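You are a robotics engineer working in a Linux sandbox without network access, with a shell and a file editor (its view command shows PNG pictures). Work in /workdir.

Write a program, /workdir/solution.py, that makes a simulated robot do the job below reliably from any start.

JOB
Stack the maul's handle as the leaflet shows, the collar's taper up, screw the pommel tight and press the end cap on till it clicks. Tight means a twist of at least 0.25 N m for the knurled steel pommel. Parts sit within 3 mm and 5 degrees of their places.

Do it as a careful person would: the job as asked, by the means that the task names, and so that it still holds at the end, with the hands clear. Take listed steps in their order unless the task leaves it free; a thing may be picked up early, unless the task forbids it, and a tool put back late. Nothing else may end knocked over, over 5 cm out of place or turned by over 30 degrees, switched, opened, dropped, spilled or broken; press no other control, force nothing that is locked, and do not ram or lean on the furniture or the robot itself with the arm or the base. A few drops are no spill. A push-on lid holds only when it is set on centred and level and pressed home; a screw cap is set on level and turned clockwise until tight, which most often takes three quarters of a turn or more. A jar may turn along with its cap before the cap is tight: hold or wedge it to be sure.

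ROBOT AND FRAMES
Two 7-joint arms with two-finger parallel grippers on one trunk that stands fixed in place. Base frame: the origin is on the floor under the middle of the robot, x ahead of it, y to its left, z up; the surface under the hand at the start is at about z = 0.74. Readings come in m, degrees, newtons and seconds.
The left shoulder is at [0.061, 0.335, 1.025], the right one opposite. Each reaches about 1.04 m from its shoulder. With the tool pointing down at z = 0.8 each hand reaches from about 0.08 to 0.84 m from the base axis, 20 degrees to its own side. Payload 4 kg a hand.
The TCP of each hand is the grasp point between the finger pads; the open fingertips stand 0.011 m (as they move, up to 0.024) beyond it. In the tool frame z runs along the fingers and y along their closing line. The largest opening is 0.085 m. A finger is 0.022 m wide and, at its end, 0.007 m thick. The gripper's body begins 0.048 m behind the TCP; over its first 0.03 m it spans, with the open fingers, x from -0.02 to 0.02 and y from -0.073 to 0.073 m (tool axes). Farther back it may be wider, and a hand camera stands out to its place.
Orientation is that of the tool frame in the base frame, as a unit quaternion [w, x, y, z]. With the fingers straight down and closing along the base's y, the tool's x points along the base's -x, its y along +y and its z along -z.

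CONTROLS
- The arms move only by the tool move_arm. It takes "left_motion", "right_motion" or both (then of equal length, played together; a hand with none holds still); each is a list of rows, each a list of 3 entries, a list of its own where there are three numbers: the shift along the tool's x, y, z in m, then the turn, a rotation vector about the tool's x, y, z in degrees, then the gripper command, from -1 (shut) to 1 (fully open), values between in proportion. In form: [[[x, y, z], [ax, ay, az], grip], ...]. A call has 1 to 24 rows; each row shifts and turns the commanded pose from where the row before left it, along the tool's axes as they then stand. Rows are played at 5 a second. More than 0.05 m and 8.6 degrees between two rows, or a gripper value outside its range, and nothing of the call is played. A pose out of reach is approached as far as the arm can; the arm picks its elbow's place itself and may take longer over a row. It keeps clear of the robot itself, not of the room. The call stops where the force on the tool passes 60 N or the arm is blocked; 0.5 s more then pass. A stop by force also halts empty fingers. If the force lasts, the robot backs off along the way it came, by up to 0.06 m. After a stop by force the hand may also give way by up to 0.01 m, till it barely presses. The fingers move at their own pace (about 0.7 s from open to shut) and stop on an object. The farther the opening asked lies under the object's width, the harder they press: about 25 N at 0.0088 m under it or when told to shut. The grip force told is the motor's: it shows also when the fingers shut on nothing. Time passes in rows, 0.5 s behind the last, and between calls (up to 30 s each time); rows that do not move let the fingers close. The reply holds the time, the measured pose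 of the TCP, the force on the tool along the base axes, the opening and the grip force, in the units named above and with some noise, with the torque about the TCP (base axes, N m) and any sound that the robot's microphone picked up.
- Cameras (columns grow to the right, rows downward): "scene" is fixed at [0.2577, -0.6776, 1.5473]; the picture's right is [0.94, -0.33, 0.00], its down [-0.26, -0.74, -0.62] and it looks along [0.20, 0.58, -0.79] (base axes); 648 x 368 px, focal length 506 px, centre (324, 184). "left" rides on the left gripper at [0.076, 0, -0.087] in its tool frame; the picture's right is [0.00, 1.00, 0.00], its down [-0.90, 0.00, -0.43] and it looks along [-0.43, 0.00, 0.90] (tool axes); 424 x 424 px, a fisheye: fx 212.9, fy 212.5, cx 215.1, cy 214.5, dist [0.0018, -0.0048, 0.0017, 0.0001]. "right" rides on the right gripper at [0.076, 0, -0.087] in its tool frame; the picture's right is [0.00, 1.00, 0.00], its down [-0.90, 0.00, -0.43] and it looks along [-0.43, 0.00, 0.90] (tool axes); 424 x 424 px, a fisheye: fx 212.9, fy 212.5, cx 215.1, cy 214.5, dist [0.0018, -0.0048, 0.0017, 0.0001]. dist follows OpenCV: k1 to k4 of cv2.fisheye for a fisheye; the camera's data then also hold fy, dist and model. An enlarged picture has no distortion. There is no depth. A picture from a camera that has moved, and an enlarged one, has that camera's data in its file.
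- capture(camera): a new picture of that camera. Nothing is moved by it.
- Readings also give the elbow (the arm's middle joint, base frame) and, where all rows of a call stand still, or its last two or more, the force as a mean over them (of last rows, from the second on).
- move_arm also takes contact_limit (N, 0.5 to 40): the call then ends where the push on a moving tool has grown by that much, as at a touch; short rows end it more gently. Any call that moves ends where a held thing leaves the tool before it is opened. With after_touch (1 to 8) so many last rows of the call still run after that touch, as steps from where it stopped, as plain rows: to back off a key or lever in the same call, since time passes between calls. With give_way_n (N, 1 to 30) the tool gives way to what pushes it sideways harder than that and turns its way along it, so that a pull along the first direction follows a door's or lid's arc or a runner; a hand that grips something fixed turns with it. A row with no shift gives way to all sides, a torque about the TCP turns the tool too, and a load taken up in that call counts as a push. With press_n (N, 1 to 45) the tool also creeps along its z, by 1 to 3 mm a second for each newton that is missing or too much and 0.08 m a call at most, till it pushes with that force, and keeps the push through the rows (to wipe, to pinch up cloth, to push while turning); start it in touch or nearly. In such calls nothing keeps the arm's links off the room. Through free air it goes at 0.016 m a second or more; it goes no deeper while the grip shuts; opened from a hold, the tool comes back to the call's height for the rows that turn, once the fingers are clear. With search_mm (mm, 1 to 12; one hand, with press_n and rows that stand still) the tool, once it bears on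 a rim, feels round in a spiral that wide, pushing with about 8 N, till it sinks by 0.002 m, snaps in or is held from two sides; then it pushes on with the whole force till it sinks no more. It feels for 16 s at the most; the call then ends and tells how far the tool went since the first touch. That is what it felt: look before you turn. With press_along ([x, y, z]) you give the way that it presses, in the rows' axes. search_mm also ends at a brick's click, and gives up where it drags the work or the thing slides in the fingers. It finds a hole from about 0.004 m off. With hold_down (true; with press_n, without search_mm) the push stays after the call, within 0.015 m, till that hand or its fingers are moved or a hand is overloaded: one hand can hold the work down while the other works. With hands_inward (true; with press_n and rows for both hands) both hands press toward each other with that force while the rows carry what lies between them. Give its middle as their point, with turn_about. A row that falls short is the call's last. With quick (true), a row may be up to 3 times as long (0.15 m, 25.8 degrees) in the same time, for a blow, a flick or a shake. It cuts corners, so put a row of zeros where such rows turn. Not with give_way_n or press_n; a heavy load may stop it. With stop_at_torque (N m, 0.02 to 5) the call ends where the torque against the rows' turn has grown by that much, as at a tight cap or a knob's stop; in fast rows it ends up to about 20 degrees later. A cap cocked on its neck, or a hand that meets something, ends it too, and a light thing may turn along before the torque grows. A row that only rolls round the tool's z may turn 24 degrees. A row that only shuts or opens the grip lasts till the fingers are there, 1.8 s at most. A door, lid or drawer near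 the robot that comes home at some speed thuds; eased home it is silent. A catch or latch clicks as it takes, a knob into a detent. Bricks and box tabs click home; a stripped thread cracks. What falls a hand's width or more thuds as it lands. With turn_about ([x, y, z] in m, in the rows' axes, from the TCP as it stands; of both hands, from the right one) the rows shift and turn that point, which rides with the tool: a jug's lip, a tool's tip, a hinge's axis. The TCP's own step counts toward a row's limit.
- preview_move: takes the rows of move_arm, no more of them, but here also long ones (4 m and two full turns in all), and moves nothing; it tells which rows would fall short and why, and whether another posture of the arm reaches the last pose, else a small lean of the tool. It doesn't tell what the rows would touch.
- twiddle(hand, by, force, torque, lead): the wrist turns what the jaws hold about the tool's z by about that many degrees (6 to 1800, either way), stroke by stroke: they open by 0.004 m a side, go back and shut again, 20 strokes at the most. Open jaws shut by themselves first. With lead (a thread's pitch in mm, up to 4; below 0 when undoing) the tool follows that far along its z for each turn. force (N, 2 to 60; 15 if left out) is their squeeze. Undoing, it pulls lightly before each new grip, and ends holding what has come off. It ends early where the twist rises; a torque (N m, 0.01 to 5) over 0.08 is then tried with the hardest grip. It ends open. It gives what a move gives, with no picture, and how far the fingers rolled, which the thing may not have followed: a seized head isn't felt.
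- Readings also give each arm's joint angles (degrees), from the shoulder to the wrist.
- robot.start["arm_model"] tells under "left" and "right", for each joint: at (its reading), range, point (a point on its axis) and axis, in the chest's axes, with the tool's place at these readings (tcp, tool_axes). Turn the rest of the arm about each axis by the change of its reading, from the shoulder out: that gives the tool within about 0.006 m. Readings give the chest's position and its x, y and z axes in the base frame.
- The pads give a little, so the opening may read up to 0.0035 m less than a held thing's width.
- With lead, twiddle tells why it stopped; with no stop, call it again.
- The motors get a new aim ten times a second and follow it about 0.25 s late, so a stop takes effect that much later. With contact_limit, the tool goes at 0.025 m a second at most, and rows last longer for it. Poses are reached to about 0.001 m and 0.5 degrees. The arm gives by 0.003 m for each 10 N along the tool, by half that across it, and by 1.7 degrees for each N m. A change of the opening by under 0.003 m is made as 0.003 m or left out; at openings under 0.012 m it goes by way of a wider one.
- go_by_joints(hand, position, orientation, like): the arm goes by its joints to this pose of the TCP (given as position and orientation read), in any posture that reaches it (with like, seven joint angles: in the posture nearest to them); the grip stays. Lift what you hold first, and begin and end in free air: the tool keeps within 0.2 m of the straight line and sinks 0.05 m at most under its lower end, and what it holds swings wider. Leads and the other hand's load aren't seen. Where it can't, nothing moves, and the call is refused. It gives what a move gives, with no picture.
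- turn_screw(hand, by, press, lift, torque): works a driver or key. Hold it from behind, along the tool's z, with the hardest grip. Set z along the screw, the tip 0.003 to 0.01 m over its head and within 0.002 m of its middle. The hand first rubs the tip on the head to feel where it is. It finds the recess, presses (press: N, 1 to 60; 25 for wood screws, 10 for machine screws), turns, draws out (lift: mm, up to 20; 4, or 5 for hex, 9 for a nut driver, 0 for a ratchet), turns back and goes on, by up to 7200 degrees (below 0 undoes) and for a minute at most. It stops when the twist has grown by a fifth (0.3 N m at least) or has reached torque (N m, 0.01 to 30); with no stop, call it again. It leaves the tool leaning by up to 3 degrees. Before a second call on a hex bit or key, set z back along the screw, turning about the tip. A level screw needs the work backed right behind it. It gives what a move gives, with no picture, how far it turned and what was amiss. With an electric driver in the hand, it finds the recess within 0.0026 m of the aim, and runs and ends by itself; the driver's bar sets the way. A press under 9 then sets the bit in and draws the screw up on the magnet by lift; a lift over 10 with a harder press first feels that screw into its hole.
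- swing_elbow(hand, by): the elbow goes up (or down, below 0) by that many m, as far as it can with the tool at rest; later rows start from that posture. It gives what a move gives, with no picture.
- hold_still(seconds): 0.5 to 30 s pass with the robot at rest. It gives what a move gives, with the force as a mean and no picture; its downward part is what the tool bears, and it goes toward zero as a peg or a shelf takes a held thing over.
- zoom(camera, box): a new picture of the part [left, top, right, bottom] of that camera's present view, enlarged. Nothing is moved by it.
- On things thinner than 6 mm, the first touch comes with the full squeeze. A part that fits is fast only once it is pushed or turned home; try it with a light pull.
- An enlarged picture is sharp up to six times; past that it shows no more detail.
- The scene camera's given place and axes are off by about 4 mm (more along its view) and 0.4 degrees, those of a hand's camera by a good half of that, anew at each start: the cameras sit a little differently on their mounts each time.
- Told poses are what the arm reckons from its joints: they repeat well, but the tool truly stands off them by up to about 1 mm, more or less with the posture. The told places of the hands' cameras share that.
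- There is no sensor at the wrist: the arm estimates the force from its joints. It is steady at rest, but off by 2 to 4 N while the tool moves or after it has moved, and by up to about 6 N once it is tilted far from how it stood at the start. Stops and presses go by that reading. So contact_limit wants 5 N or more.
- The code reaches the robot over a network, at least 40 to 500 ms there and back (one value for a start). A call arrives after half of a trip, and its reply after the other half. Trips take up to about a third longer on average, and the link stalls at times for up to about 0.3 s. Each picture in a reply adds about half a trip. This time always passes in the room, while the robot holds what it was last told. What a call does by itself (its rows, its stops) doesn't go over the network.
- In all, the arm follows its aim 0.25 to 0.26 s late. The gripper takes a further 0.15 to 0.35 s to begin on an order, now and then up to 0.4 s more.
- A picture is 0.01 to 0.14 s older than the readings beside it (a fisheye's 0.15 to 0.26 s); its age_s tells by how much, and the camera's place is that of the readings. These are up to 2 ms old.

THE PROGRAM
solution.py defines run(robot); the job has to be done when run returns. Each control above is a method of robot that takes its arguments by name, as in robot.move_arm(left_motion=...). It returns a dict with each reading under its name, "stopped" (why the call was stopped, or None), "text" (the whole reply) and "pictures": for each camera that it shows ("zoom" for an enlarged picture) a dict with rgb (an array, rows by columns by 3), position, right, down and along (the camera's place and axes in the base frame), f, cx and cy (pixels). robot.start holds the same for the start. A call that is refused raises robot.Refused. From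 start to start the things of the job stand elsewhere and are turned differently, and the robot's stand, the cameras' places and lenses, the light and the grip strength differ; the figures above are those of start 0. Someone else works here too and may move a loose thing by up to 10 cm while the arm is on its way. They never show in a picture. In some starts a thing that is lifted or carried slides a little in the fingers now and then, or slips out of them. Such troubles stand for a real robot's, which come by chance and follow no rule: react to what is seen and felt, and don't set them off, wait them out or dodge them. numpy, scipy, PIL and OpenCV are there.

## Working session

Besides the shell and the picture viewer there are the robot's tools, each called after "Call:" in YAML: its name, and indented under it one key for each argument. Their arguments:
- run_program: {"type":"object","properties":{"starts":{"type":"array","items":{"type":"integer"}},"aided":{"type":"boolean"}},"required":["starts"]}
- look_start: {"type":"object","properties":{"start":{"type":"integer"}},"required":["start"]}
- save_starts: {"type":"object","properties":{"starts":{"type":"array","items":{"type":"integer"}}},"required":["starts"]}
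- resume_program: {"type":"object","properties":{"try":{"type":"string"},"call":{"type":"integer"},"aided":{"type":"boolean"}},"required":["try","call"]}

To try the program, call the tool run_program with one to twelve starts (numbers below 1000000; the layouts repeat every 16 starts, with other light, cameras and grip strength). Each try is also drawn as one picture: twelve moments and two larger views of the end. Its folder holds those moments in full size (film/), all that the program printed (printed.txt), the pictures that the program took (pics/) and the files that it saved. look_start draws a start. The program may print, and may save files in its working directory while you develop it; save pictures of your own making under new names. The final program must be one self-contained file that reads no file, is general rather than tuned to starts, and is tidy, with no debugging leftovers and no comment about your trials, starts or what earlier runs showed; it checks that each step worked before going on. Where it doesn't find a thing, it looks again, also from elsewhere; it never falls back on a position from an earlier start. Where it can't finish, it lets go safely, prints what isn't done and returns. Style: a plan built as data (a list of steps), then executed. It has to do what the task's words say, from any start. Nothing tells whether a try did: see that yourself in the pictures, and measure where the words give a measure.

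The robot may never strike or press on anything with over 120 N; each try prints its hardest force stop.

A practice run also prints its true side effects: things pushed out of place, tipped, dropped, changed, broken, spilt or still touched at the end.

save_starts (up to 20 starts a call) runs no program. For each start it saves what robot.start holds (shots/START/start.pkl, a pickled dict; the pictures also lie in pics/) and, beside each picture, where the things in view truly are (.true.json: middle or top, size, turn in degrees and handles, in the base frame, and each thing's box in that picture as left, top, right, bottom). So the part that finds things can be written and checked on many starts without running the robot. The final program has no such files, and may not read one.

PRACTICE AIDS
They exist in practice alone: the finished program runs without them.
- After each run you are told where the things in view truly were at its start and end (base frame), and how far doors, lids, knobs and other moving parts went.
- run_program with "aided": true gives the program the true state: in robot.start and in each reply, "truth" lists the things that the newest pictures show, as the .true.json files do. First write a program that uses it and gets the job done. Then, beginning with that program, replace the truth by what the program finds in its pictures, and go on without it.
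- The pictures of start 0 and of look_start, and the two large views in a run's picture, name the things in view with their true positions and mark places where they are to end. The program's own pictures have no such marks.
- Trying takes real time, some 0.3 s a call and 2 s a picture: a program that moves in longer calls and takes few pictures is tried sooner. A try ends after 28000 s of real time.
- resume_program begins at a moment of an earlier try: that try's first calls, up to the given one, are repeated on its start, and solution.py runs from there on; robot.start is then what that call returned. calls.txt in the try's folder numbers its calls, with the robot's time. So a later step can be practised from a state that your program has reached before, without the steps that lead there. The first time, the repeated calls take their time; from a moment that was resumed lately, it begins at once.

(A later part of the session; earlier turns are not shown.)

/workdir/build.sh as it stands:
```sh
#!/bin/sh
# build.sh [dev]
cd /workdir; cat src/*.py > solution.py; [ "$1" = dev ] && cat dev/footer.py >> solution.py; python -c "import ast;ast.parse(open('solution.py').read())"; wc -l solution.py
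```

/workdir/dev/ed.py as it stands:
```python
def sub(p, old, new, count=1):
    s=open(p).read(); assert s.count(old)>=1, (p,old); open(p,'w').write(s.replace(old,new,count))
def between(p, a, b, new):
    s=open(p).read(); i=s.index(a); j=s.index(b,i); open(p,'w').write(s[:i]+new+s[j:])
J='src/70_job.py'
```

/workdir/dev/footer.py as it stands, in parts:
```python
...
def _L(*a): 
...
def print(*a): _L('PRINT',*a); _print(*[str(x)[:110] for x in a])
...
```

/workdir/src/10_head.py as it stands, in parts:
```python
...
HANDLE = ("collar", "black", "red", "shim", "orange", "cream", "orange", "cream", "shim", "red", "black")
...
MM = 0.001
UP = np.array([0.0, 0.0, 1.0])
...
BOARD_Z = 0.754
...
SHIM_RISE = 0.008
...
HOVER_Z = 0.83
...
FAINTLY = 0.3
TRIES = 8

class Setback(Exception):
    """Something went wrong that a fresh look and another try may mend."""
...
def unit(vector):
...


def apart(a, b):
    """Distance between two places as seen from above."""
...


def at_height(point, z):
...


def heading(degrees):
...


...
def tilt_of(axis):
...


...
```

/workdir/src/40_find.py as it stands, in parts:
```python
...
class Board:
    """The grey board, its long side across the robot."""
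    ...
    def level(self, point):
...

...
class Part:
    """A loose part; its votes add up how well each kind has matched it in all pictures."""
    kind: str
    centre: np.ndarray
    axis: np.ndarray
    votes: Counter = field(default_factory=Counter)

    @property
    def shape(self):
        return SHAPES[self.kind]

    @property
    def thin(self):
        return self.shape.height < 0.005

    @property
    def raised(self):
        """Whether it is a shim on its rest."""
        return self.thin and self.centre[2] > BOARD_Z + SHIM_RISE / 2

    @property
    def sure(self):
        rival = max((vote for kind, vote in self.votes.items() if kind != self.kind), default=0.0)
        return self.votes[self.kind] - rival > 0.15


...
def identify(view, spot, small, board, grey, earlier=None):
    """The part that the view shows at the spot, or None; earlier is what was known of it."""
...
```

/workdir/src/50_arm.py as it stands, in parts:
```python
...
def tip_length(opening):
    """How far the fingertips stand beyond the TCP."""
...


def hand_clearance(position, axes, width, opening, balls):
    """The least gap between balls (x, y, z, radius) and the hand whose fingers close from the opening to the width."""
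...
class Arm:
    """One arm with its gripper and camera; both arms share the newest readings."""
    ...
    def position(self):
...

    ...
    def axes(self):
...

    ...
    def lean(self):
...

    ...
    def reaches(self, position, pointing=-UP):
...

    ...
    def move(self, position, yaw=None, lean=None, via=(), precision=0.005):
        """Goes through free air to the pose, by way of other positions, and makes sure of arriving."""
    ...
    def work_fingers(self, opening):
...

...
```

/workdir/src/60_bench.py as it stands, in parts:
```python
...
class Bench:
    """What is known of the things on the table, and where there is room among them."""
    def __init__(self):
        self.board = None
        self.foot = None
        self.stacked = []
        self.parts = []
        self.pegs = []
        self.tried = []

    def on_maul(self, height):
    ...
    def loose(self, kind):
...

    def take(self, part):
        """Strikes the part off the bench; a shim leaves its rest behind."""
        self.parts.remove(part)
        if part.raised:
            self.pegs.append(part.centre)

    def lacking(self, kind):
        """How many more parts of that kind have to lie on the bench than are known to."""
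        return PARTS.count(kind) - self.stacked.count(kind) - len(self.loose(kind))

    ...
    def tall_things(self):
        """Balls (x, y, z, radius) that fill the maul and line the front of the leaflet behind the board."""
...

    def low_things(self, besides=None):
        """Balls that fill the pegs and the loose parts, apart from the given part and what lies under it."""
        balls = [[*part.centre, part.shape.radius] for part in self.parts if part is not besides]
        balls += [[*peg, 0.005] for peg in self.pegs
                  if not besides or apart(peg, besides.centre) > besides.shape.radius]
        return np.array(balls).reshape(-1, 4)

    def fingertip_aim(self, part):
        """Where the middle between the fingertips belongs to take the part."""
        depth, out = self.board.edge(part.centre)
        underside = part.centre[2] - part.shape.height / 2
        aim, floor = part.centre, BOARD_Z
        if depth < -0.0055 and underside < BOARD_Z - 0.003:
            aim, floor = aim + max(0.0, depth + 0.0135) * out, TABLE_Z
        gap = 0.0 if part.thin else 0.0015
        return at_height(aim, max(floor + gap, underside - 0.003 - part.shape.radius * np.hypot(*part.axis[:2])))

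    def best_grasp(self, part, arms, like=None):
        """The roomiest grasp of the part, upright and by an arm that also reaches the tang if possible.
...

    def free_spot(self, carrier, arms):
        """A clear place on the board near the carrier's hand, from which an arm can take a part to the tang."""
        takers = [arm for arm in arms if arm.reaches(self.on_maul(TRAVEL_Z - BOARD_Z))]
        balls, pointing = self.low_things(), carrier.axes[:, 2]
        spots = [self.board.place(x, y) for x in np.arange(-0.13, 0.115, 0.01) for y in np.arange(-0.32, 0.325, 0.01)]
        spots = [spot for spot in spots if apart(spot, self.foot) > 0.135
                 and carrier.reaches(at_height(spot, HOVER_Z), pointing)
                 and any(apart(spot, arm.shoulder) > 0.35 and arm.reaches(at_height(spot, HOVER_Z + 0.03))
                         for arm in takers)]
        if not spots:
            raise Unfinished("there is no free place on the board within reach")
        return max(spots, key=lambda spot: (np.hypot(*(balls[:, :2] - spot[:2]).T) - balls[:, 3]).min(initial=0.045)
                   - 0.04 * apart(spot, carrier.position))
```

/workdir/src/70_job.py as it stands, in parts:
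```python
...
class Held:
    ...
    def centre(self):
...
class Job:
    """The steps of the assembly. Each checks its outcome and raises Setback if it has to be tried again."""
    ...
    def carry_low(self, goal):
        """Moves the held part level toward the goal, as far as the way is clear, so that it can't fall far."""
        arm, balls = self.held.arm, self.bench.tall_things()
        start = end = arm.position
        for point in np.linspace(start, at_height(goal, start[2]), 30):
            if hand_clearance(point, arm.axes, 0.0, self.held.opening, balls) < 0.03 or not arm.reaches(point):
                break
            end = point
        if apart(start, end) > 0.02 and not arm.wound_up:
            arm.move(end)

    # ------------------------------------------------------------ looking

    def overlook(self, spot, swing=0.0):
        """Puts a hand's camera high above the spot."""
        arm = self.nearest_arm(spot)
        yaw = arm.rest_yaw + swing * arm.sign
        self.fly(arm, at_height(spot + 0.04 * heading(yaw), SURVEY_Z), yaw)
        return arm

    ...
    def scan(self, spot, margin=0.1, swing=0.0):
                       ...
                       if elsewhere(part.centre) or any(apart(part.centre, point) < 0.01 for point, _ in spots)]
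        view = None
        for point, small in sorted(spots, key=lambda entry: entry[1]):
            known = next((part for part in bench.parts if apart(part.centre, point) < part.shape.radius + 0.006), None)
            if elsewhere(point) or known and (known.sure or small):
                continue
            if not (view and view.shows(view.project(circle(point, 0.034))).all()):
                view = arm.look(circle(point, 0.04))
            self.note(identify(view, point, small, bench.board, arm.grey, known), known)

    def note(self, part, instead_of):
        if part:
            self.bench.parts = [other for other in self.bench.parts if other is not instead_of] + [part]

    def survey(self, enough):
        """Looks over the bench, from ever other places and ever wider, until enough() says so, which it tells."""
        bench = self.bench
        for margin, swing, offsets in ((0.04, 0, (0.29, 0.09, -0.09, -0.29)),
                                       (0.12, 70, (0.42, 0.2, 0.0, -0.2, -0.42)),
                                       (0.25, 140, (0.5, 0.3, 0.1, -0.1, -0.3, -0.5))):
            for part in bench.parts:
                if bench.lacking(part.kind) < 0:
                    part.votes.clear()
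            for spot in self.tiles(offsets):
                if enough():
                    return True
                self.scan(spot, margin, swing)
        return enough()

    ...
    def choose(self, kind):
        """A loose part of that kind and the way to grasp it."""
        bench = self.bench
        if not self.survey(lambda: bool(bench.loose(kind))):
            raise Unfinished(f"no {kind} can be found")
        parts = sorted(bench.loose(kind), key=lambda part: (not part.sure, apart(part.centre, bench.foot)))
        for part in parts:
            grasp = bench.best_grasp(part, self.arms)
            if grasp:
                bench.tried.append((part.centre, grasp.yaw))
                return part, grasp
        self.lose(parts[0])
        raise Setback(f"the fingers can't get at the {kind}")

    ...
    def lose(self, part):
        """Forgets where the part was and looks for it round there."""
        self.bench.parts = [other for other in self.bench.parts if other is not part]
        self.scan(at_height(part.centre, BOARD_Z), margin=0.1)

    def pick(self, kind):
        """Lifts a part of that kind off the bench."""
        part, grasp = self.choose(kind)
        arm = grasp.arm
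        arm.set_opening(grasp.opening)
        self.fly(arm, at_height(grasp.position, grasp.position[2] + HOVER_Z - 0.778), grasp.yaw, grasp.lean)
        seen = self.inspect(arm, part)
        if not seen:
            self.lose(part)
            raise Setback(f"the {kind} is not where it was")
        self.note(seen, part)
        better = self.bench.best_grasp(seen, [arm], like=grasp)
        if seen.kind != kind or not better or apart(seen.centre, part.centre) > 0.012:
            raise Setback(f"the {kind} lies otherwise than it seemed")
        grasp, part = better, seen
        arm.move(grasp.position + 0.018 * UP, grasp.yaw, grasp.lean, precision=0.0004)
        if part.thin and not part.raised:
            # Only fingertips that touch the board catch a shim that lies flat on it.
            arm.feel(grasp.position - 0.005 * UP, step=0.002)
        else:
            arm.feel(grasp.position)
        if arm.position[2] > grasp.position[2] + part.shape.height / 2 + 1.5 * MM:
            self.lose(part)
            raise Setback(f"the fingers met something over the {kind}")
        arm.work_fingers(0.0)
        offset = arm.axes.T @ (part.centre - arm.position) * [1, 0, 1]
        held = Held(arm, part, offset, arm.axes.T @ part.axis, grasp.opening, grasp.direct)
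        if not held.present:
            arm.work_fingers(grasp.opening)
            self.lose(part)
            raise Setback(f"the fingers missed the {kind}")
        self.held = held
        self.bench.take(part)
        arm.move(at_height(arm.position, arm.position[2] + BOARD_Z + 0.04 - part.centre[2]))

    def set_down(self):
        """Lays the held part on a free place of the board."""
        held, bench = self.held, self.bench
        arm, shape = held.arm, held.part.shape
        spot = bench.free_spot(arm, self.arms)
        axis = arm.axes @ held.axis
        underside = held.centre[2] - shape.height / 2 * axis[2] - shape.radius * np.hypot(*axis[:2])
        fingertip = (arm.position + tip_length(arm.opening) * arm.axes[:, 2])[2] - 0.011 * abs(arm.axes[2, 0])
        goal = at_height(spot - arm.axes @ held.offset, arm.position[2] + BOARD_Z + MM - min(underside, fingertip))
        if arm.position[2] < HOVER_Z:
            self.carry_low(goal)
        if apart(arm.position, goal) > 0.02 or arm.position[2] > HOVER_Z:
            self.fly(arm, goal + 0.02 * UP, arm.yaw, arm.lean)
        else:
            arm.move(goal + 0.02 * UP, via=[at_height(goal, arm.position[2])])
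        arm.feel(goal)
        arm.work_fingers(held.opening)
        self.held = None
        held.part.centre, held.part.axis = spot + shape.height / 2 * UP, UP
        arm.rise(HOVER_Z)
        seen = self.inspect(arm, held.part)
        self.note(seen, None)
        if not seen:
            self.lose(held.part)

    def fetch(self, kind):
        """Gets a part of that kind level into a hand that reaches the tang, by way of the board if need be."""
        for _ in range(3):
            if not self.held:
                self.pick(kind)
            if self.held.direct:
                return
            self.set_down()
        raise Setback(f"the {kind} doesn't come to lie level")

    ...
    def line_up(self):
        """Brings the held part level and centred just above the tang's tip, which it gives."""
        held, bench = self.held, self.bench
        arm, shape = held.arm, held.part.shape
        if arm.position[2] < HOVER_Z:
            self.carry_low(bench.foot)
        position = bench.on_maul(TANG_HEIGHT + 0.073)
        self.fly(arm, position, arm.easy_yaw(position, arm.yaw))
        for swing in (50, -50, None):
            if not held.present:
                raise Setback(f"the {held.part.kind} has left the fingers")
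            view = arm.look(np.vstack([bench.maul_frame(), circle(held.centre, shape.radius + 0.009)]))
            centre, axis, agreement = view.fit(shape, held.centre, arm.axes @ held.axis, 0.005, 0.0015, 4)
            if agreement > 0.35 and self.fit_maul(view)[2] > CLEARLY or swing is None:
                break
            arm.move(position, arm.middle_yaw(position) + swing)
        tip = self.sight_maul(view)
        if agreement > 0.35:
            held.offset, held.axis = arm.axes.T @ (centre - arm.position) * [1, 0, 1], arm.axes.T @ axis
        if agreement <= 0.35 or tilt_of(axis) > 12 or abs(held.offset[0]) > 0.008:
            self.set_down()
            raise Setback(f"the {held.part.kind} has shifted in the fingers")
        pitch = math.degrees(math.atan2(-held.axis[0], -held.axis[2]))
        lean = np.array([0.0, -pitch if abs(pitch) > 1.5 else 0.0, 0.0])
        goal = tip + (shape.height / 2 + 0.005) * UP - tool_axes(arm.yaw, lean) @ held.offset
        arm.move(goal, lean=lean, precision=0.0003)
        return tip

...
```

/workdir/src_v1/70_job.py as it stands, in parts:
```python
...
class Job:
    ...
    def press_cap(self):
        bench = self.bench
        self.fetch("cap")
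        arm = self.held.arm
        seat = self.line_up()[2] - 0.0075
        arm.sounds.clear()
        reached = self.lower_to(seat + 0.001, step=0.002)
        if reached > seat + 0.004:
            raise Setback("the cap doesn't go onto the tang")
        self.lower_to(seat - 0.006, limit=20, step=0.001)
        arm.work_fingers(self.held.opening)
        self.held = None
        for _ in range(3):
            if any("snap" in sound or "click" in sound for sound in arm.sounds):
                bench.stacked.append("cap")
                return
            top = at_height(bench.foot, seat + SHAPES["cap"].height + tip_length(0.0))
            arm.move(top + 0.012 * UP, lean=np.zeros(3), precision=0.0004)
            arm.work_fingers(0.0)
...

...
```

View /workdir/v/m.png

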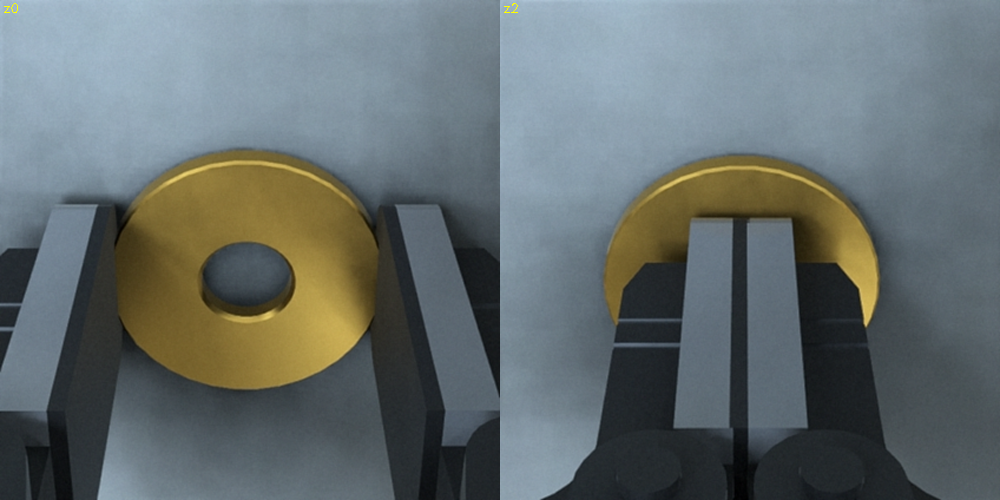

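```bash
cd /workdir && cat > /tmp/e9.py <<'EOF'
exec(open('dev/ed.py').read())
B='src/60_bench.py'; A='src/50_arm.py'; F='src/40_find.py'; H='src/10_head.py'
sub(H,'TRIES = 8','TRIES = 12')
between(F,'    @property\n    def raised(self):','    @property\n    def sure','''    @property
    def on_rest(self):
        """Whether it is a shim that lies level on a rest, where the fingers can reach below it."""
        return self.thin and self.centre[2] > BOARD_Z + SHIM_RISE - MM and tilt_of(self.axis) < 6

    @property
    def hard_to_catch(self):
        return self.thin and not self.on_rest

''')
between(B,'    def take(self, part):','    def lacking','''    def forget(self, part):
        self.parts = [other for other in self.parts if other is not part]

    def note(self, part, instead_of=None):
        if part:
            self.forget(instead_of)
            self.parts.append(part)
            if part.on_rest:
                self.rests = [rest for rest in self.rests if apart(rest, part.centre) > 0.02] + [part.centre]

''')
sub(B,'''        self.pegs = []
''','''        self.pegs = []
        self.rests = []
''')
between(B,'    def low_things','    def fingertip_aim','''    def low_things(self, besides=None):
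        """Balls that fill the pegs, rests and loose parts, apart from the given part and what lies under it."""
        fixed = [[*peg, 0.005] for peg in self.pegs] + [[*at_height(rest, BOARD_Z), 0.009] for rest in self.rests]
        balls = [ball for ball in fixed if not besides or apart(ball, besides.centre) > besides.shape.radius]
        balls += [[*part.centre, part.shape.radius] for part in self.parts if part is not besides]
        return np.array(balls).reshape(-1, 4)

    def low_way(self, arm, opening, goal):
        """How far the hand can go toward the goal on its level without coming close to something tall."""
        balls, end = self.tall_things(), arm.position
        least = min(0.03, hand_clearance(end, arm.axes, 0.0, opening, balls) - MM)
        for point in np.linspace(end, at_height(goal, end[2]), 30):
            if hand_clearance(point, arm.axes, 0.0, opening, balls) < least or not arm.reaches(point, arm.axes[:, 2]):
                break
            end = point
        return end

''')
sub(B,'''    def free_spot(self, carrier, arms):''','''    def free_rest(self, carrier, arms):
        """The top of an empty rest, with a low way to it, from which a shim can go on to the tang; or None."""
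        for rest in sorted(self.rests, key=lambda rest: apart(rest, carrier.position)):
            grasp = self.best_grasp(Part("shim", rest, UP), arms)
            if (grasp and grasp.direct and all(apart(rest, part.centre) > 0.03 for part in self.parts)
                    and apart(self.low_way(carrier, grasp.opening, rest), rest) < 0.01):
                return at_height(rest, BOARD_Z + SHIM_RISE)
        return None

    def free_spot(self, carrier, arms):''')
between(J,'''        arm, balls = self.held.arm, self.bench.tall_things()
        start = end''','    # ------------------------------------------------------------ looking','''        arm = self.held.arm
        end = self.bench.low_way(arm, self.held.opening, goal)
        if arm.position[2] < HOVER_Z and apart(arm.position, end) > 0.01 and not arm.wound_up:
            arm.move(end)

''')
between(J,'    def note(self, part, instead_of):','    def survey','')
sub(J,'self.note(identify(','bench.note(identify(')
sub(J,'self.note(seen, part)','self.bench.note(seen, part)')
sub(J,'self.note(seen, None)','bench.note(seen)')
sub(J,'''        self.bench.parts = [other for other in self.bench.parts if other is not part]
        self.scan''','''        self.bench.forget(part)
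        self.scan''')
sub(J,'self.bench.take(part)','self.bench.forget(part)')
sub(J,'if part.thin and not part.raised:','if part.hard_to_catch:')
sub(J,'''        parts = sorted(bench.loose(kind), key=lambda part: (not part.sure, apart(part.centre, bench.foot)))
''','''        parts = sorted(bench.loose(kind),
                       key=lambda part: (not part.sure, part.hard_to_catch, apart(part.centre, bench.foot)))
''')
between(J,'    def set_down(self):','        if apart(arm.position, goal) > 0.02 or','''    def set_down(self):
        """Lays the held part on a free place of the board, a shim on a rest if there is one."""
        held, bench = self.held, self.bench
        arm, shape = held.arm, held.part.shape
        spot = bench.free_rest(arm, self.arms) if held.part.thin else None
        if spot is None:
            spot = bench.free_spot(arm, self.arms)
        axis = arm.axes @ held.axis
        underside = held.centre[2] - shape.height / 2 * axis[2] - shape.radius * np.hypot(*axis[:2])
        fingertip = (arm.position + tip_length(arm.opening) * arm.axes[:, 2])[2] - 0.011 * abs(arm.axes[2, 0])
        drop = min(underside - spot[2], fingertip - BOARD_Z) - MM
        goal = at_height(spot - arm.axes @ held.offset, arm.position[2] - drop)
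        self.carry_low(goal)
''')
sub(J,'''        if arm.position[2] < HOVER_Z:
            self.carry_low(bench.foot)
''','''        self.carry_low(bench.foot)
''')
sub(J,'''        """Gets a part of that kind level into a hand that reaches the tang, by way of the board if need be."""
        for _ in range(3):
            if not self.held:
                self.pick(kind)
            if self.held.direct:
                return
''','''        """Gets a part of that kind level and firm into a hand that reaches the tang, with new grips if need be."""
        for _ in range(3):
            if not self.held:
                self.pick(kind)
            held = self.held
            if held.direct and not (held.part.hard_to_catch and self.bench.free_rest(held.arm, self.arms) is not None):
                return
''')
EOF
python /tmp/e9.py; grep -n "raised\|\.note(" src/*.py; sed -n '/def set_down/,/def fetch/p' src/70_job.py
cat > dev/stress3.py <<'EOF'

# ---- dev only: fault injection: shims dropped on the way
_DROP={'stack part 4 (shim)':0.5,'stack part 9 (shim)':1.0}
_c2=carry_out
def carry_out(job,step):
    _ST['drop']=_DROP.get(step.name)
    return _c2(job,step)
_lu=Job.line_up
def _line_up(job):
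    how,_ST['drop']=_ST.get('drop'),None
    if how:
        a=job.held.arm; e=job.bench.low_way(a,job.held.opening,job.bench.foot); d=e-a.position
        if np.linalg.norm(d)<0.03: d=0.04*unit(at_height(a.position-job.bench.foot,0)); how=1
        a.move(a.position+how*d)
        _L('DROP',how,a.position); a.work_fingers(0.06); a.work_fingers(0.0)
        raise Setback('dropped on purpose')
    return _lu(job)
Job.line_up=_line_up
EOF
./build.sh dev; cat dev/stress3.py >> solution.py
```

```text
src/50_arm.py:101:        raised = tilt_of(wrist / span) - corner_angle(self.UPPER_ARM, span, self.FOREARM)
src/50_arm.py:103:        forearm = turn(bearing(wrist) * UP) @ turn([0.0, raised + bent, 0.0])
src/50_arm.py:105:        angles = [-bearing(wrist), raised, 0.0, bent, roll % 360 - 180, -flex, twist]
src/70_job.py:110:            bench.note(identify(view, point, small, bench.board, arm.grey, known), known)
src/70_job.py:303:        self.bench.note(seen, part)
src/70_job.py:351:        bench.note(seen)
    def set_down(self):
        """Lays the held part on a free place of the board, a shim on a rest if there is one."""
        held, bench = self.held, self.bench
        arm, shape = held.arm, held.part.shape
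        spot = bench.free_rest(arm, self.arms) if held.part.thin else None
        if spot is None:
            spot = bench.free_spot(arm, self.arms)
        axis = arm.axes @ held.axis
        underside = held.centre[2] - shape.height / 2 * axis[2] - shape.radius * np.hypot(*axis[:2])
        fingertip = (arm.position + tip_length(arm.opening) * arm.axes[:, 2])[2] - 0.011 * abs(arm.axes[2, 0])
        drop = min(underside - spot[2], fingertip - BOARD_Z) - MM
        goal = at_height(spot - arm.axes @ held.offset, arm.position[2] - drop)
        self.carry_low(goal)
        if apart(arm.position, goal) > 0.02 or arm.position[2] > HOVER_Z:
            self.fly(arm, goal + 0.02 * UP, arm.yaw, arm.lean)
        else:
            arm.move(goal + 0.02 * UP, via=[at_height(goal, arm.position[2])])
        arm.feel(goal)
        arm.work_fingers(held.opening)
        self.held = None
        held.part.centre, held.part.axis = spot + shape.height / 2 * UP, UP
        arm.rise(HOVER_Z)
        seen = self.inspect(arm, held.part)
        bench.note(seen)
        if not seen:
            self.lose(held.part)

    def fetch(self, kind):
1616 solution.py
```

```bash
cd /workdir && cat > /tmp/e10.py <<'EOF'
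exec(open('dev/ed.py').read())
B='src/60_bench.py'
between(B,'    def low_way','    def fingertip_aim','''    def low_way(self, arm, opening, goal):
        """How far the hand can go toward the goal on its level without closing in on something tall."""
        balls, end, least = self.tall_things(), arm.position, -math.inf
        for point in np.linspace(end, at_height(goal, end[2]), 30):
            room = hand_clearance(point, arm.axes, 0.0, opening, balls)
            if room < least or not arm.reaches(point, arm.axes[:, 2]):
                break
            end, least = point, min(0.03, room - 0.3 * MM)
        return end

''')
EOF
python /tmp/e10.py; ./build.sh dev; cat dev/stress3.py >> solution.py
```

```text
1616 solution.py
```

Call:
run_program:
  starts: [52,56,57]
  aided: true

```text
start 52: the program ran to its end; ended at 761 s after 431 calls; force stops 0; side effects: none; picture: runs/038_start52/film.png
truly, at the start (base frame, m): maul head middle [0.257, 0.223, 0.851], turned 45.0 degrees; brass collar middle [0.492, -0.213, 0.76], turned 56.0 degrees; black leather washer middle [0.544, 0.249, 0.758], turned 143.0 degrees; red leather washer middle [0.227, -0.005, 0.758], turned 163.0 degrees; brass shim middle [0.362, -0.167, 0.763], turned -90.0 degrees; orange leather washer middle [0.504, 0.046, 0.759], turned -128.0 degrees; cream leather washer middle [0.288, -0.024, 0.759], turned 1.0 degrees; orange leather washer middle [0.519, -0.132, 0.759], turned 16.0 degrees; cream leather washer middle [0.361, 0.376, 0.759], turned -166.0 degrees; brass shim middle [0.365, 0.203, 0.763], turned -90.0 degrees; red leather washer middle [0.439, 0.063, 0.758], turned 54.0 degrees; black leather washer middle [0.571, 0.077, 0.753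], turned -92.0 degrees; knurled steel pommel middle [0.33, 0.152, 0.76], turned 178.0 degrees; brass end cap middle [0.303, 0.07, 0.76], turned -179.0 degrees; maul board middle [0.394, 0.063, 0.753], turned -90.0 degrees; yellow duster middle [0.562, 0.609, 0.763], its own corners [[0.671, 0.635, 0.742], [0.577, 0.618, 0.74], [0.485, 0.518, 0.741], [0.583, 0.638, 0.802]], 20% lying open
truly, at the end (base frame, m): maul head middle [0.257, 0.224, 0.851], turned 45.0 degrees; brass collar middle [0.257, 0.224, 0.832], turned 53.0 degrees; black leather washer middle [0.257, 0.224, 0.843], turned 143.0 degrees; red leather washer middle [0.257, 0.224, 0.852], turned 165.0 degrees; brass shim middle [0.257, 0.224, 0.858], turned -92.0 degrees; orange leather washer middle [0.257, 0.224, 0.865], turned -132.0 degrees; cream leather washer middle [0.257, 0.224, 0.898], turned 1.0 degrees; orange leather washer middle [0.257, 0.224, 0.887], turned 17.0 degrees; cream leather washer middle [0.257, 0.224, 0.876], turned -162.0 degrees; brass shim middle [0.257, 0.224, 0.905], turned -63.0 degrees; red leather washer middle [0.257, 0.224, 0.911], turned 53.0 degrees; black leather washer middle [0.257, 0.224, 0.92], turned -94.0 degrees; knurled steel pommel middle [0.257, 0.224, 0.931], turned 129.0 degrees; brass end cap middle [0.257, 0.224, 0.946], turned -179.0 degrees; yellow duster middle [0.562, 0.609, 0.763], its own corners [[0.671, 0.635, 0.742], [0.577, 0.618, 0.74], [0.485, 0.518, 0.741], [0.583, 0.638, 0.802]], 20% lying open
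stack part 4 (shim): dropped on purpose
stack part 9 (shim): dropped on purpose
The maul is assembled.

start 56: the program ran to its end; ended at 752 s after 410 calls; force stops 0; side effects: none; picture: runs/038_start56/film.png
truly, at the start (base frame, m): maul head middle [0.528, -0.025, 0.851], turned 112.0 degrees; brass collar middle [0.419, -0.271, 0.76], turned -109.0 degrees; black leather washer middle [0.615, 0.212, 0.758], turned -133.0 degrees; red leather washer middle [0.396, -0.053, 0.758], turned 100.0 degrees; brass shim middle [0.462, -0.193, 0.763], turned -91.0 degrees; orange leather washer middle [0.656, 0.139, 0.759], turned -176.0 degrees; cream leather washer middle [0.476, 0.111, 0.759], turned 165.0 degrees; orange leather washer middle [0.535, -0.218, 0.759], turned -170.0 degrees; cream leather washer middle [0.448, 0.344, 0.759], turned -33.0 degrees; brass shim middle [0.471, 0.177, 0.763], turned -91.0 degrees; red leather washer middle [0.376, 0.209, 0.758], turned -122.0 degrees; black leather washer middle [0.67, -0.088, 0.754], turned 157.0 degrees; knurled steel pommel middle [0.568, 0.353, 0.76], turned -89.0 degrees; brass end cap middle [0.375, 0.056, 0.76], turned -148.0 degrees; maul board middle [0.497, 0.036, 0.753], turned -91.0 degrees
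truly, at the end (base frame, m): maul head middle [0.528, -0.025, 0.851], turned 112.0 degrees; brass collar middle [0.527, -0.025, 0.832], turned -121.0 degrees; black leather washer middle [0.528, -0.025, 0.92], turned -132.0 degrees; red leather washer middle [0.528, -0.025, 0.852], turned 108.0 degrees; brass shim middle [0.528, -0.025, 0.905], turned -87.0 degrees; orange leather washer middle [0.528, -0.025, 0.887], turned -180.0 degrees; cream leather washer middle [0.528, -0.025, 0.876], turned 163.0 degrees; orange leather washer middle [0.527, -0.025, 0.865], turned -143.0 degrees; cream leather washer middle [0.527, -0.025, 0.898], turned -35.0 degrees; brass shim middle [0.527, -0.025, 0.858], turned -106.0 degrees; red leather washer middle [0.528, -0.025, 0.911], turned -125.0 degrees; black leather washer middle [0.528, -0.025, 0.843], turned 168.0 degrees; knurled steel pommel middle [0.528, -0.025, 0.931], turned -155.0 degrees; brass end cap middle [0.528, -0.025, 0.946], turned -150.0 degrees; yellow duster middle [0.662, 0.559, 0.763], its own corners [[0.771, 0.585, 0.742], [0.677, 0.568, 0.74], [0.585, 0.468, 0.741], [0.683, 0.588, 0.802]], 20% lying open
stack part 4 (shim): dropped on purpose
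stack part 9 (shim): dropped on purpose
The maul is assembled.

start 57: the program ran to its end; ended at 797 s after 393 calls; force stops 0; side effects: none; picture: runs/038_start57/film.png
truly, at the start (base frame, m): maul head middle [0.468, 0.116, 0.851], turned -22.0 degrees; brass collar middle [0.453, -0.144, 0.76], turned -45.0 degrees; black leather washer middle [0.71, 0.263, 0.758], turned -43.0 degrees; red leather washer middle [0.51, -0.051, 0.758], turned 145.0 degrees; brass shim middle [0.542, -0.18, 0.763], turned -89.0 degrees; orange leather washer middle [0.644, 0.349, 0.759], turned 71.0 degrees; cream leather washer middle [0.433, 0.027, 0.759], turned -174.0 degrees; orange leather washer middle [0.653, -0.257, 0.759], turned -71.0 degrees; cream leather washer middle [0.568, 0.375, 0.759], turned -124.0 degrees; brass shim middle [0.534, 0.19, 0.763], turned -89.0 degrees; red leather washer middle [0.44, 0.304, 0.758], turned 37.0 degrees; black leather washer middle [0.709, -0.097, 0.758], turned -53.0 degrees; knurled steel pommel middle [0.604, 0.192, 0.76], turned 91.0 degrees; brass end cap middle [0.589, 0.018, 0.76], turned -176.0 degrees; maul board middle [0.567, 0.051, 0.753], turned -89.0 degrees
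truly, at the end (base frame, m): maul head middle [0.468, 0.115, 0.851], turned -22.0 degrees; brass collar middle [0.468, 0.115, 0.832], turned -50.0 degrees; black leather washer middle [0.468, 0.115, 0.843], turned -44.0 degrees; red leather washer middle [0.468, 0.115, 0.852], turned 156.0 degrees; brass shim middle [0.468, 0.115, 0.858], turned -95.0 degrees; orange leather washer middle [0.468, 0.115, 0.865], turned 68.0 degrees; cream leather washer middle [0.468, 0.115, 0.876], turned -176.0 degrees; orange leather washer middle [0.468, 0.115, 0.887], turned -68.0 degrees; cream leather washer middle [0.468, 0.115, 0.898], turned -126.0 degrees; brass shim middle [0.468, 0.115, 0.905], turned -98.0 degrees; red leather washer middle [0.468, 0.115, 0.911], turned 40.0 degrees; black leather washer middle [0.468, 0.115, 0.92], turned -50.0 degrees; knurled steel pommel middle [0.468, 0.115, 0.931], turned 62.0 degrees; brass end cap middle [0.468, 0.115, 0.946], turned 175.0 degrees
stack part 4 (shim): dropped on purpose
stack part 9 (shim): dropped on purpose
The maul is assembled.
```

```bash
cd /workdir && for r in runs/038_*; do echo == $r; grep -E "DROP|choose (shim)|picked (shim)|PRINT|move_arm" $r/log.txt | awk '$1>130' | cut -c1-135; done
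```

```text
== runs/038_start52
 165.9   choose shim [364.3, 203.2, 763.5] left 217 0.0 True
 177.0   picked shim 0.0328 [0.7, -0.0, 19.2]
 177.8 DROP 1 [0.4034 0.1952 0.8133]
 180.9 PRINT stack part 4 (shim): dropped on purpose
 188.7   choose shim [361.3, -166.6, 763.5] right 209 0.0 True
 203.2   picked shim 0.0328 [0.1, -0.0, 18.1]
 348.3   choose shim [409.0, 187.9, 755.5] left 197 0.0 True
 356.0    move_arm left stopped in row 12 (left hand): the force on the tool changed by as muc  z 0.7764 F [-0.1, -0.7, 3.4] o 0.0408
 361.3   picked shim 0.0324 [0.4, 0.0, 21.2]
 367.8   choose shim [365.4, 202.5, 763.8] left 151 0.0 True
 379.1   picked shim 0.0328 [0.1, -0.0, 19.3]
 379.9 DROP 1 [0.4044 0.1957 0.8132]
 383.0 PRINT stack part 9 (shim): dropped on purpose
 388.1   choose shim [401.6, 191.3, 755.4] left 152 0.0 True
 396.7    move_arm left stopped in row 12 (left hand): the force on the tool changed by as muc  z 0.7765 F [-0.7, -0.3, 3.0] o 0.04
 402.0   picked shim 0.0324 [-0.8, -0.0, 21.9]
 408.0   choose shim [366.2, 202.2, 763.7] left 21 0.0 True
 422.4   picked shim 0.0328 [0.1, -0.0, 18.5]
 752.6    move_arm left stopped in row 11 (left hand): the force on the tool changed by as muc snap z 0.9647 F [-2.6, -1.4, 0.6] o 0.01
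 760.9 PRINT The maul is assembled.
== runs/038_start56
 182.6   choose shim [460.6, -192.2, 763.5] right 200 0.0 True
 191.5   picked shim 0.0325 [-0.6, 0.0, 19.0]
 192.5 DROP 0.5 [ 0.4744 -0.1615  0.813 ]
 195.6 PRINT stack part 4 (shim): dropped on purpose
 201.2   choose shim [469.8, 177.4, 763.5] right 246 0.0 True
 215.6   picked shim 0.0325 [-0.2, 0.0, 18.9]
 342.6   choose shim [474.0, -161.5, 755.3] right 248 0.0 True
 355.0    move_arm right stopped in row 12 (right hand): the force on the tool changed by as mu  z 0.7763 F [-2.3, -1.9, 1.4] o 0.0408
 360.5   picked shim 0.0328 [-1.4, -0.0, 22.1]
 367.6   choose shim [462.4, -192.1, 763.4] right 245 0.0 True
 378.6   picked shim 0.032 [0.4, -0.0, 19.2]
 379.5 DROP 1.0 [ 0.4741 -0.1636  0.8126]
 382.3 PRINT stack part 9 (shim): dropped on purpose
 386.8   choose shim [473.0, -162.3, 755.3] right 73 0.0 True
 400.8    move_arm right stopped in row 12 (right hand): the force on the tool changed by as mu  z 0.7766 F [-0.8, -0.3, 1.1] o 0.04
 406.2   picked shim 0.0325 [-0.2, 0.0, 22.5]
 413.2   choose shim [461.8, -192.7, 763.1] right 155 0.0 True
 426.5   picked shim 0.0315 [0.1, -0.0, 19.3]
 740.9    move_arm right None snap z 0.965 F [-1.9, -2.1, 14.1] o 0.0168
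 751.7 PRINT The maul is assembled.
== runs/038_start57
 183.9   choose shim [533.6, 189.4, 763.4] left 193 0.0 True
 195.8   picked shim 0.0319 [0.4, 0.0, 19.1]
 196.8 DROP 1 [0.5606 0.2198 0.8132]
 199.9 PRINT stack part 4 (shim): dropped on purpose
 206.3   choose shim [540.7, -180.4, 763.5] left 133 0.0 True
 220.0   picked shim 0.0319 [0.4, 0.0, 19.0]
 353.1   choose shim [560.4, 220.1, 755.3] left 187 0.0 True
 360.8    move_arm left stopped in row 12 (left hand): the force on the tool changed by as muc  z 0.7765 F [-0.8, -0.8, 2.1] o 0.0407
 366.4   picked shim 0.0319 [-0.2, 0.0, 21.8]
 374.4   choose shim [533.2, 189.2, 763.4] left 238 0.0 True
 386.9   picked shim 0.0328 [-0.3, -0.0, 18.4]
 388.2 DROP 1 [0.5588 0.2193 0.8122]
 391.4 PRINT stack part 9 (shim): dropped on purpose
 399.5   choose shim [558.3, 219.3, 755.3] left 97 0.0 True
 407.5    move_arm left stopped in row 12 (left hand): the force on the tool changed by as muc  z 0.7765 F [-1.0, -0.7, 2.8] o 0.04
 413.0   picked shim 0.0319 [-0.5, 0.0, 22.2]
 786.2    move_arm left None snap z 0.9624 F [0.0, 2.4, 14.4] o 0.0167
 796.6 PRINT The maul is assembled.
```

```bash
cd /workdir && cat > dev/t30.py <<'EOF'
import sys
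src=''.join(open('/workdir/src/'+f).read() for f in ['10_head.py','20_shapes.py','30_view.py','40_find.py','50_arm.py','60_bench.py'])
exec(src)
def arm(s):
    a=Arm.__new__(Arm); a.sign=s; a.side='left' if s>0 else 'right'; a.shoulder=np.array([0.061,0.335*s,1.025]); a.parked=False; return a
arms=[arm(1),arm(-1)]
for foot,bc in [((0.428,-0.022),(0.509,-0.055)),((0.257,0.223),(0.394,0.063)),((0.541,0.026),(0.501,-0.014))]:
  for n in (0,11):
    b=Bench(); b.board=Board(np.array([*bc,BOARD_Z]),0.0); b.foot=np.array([*foot,BOARD_Z]); b.stacked=list(HANDLE[:n])
    out=[]
    for d in (0.048,0.054,0.06,0.07):
        row=''
        for ang in range(0,360,45):
            c=b.foot+d*heading(ang); c[2]=b.board.level(c)+0.0055
            g=b.best_grasp(Part('cream',c,UP),arms)
            row+='-' if g is None else 'U' if g.lean[1]==0 else 'l' if abs(g.lean[1])==15 else 'L'
        out.append('%.3f %s'%(d,row))
    print(foot,n,out)
b=Bench(); b.board=Board(np.array([0.567,0.051,BOARD_Z]),0.0); b.foot=np.array([0.468,0.116,BOARD_Z])
for x in (0.70,0.725,0.76,0.80):
    row=''
    for y in np.arange(-0.3,0.41,0.05):
        c=np.array([x,y,0]); c[2]=b.board.level(c)+0.0055
        g=b.best_grasp(Part('cream',c,UP),arms); row+='-' if g is None else 'U' if g.lean[1]==0 else 'l' if abs(g.lean[1])==15 else 'L'
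    print(x,row)
EOF
time python dev/t30.py
```

```text
(0.428, -0.022) 0 ['0.048 LLLLLLLL', '0.054 llllllll', '0.060 UUUUUUUU', '0.070 UUUUUUUU']
(0.428, -0.022) 11 ['0.048 LLLLLLLL', '0.054 LLLLLLLL', '0.060 llllllll', '0.070 UUUUUUUU']
(0.257, 0.223) 0 ['0.048 LLlLLLLL', '0.054 llLlLLll', '0.060 UUUUlUUU', '0.070 UUUUUUUU']
(0.257, 0.223) 11 ['0.048 LLLLLLLL', '0.054 LLLLLLLL', '0.060 llLUlUll', '0.070 UUUUUUUU']
(0.541, 0.026) 0 ['0.048 lLLLLLLL', '0.054 llllllll', '0.060 UUUUUUUU', '0.070 UUUUUUUU']
(0.541, 0.026) 11 ['0.048 -LLLLLLL', '0.054 lLLLLLLL', '0.060 llllllll', '0.070 UUUUUUUU']
0.7 UUUUUUlUUUUUUUU
0.725 UUUUUlllUUUUUUU
0.76 LLLLLLLLLLLLLLL
0.8 ---------------
real	0m29.453s
user	0m29.351s
sys	0m0.100s
```

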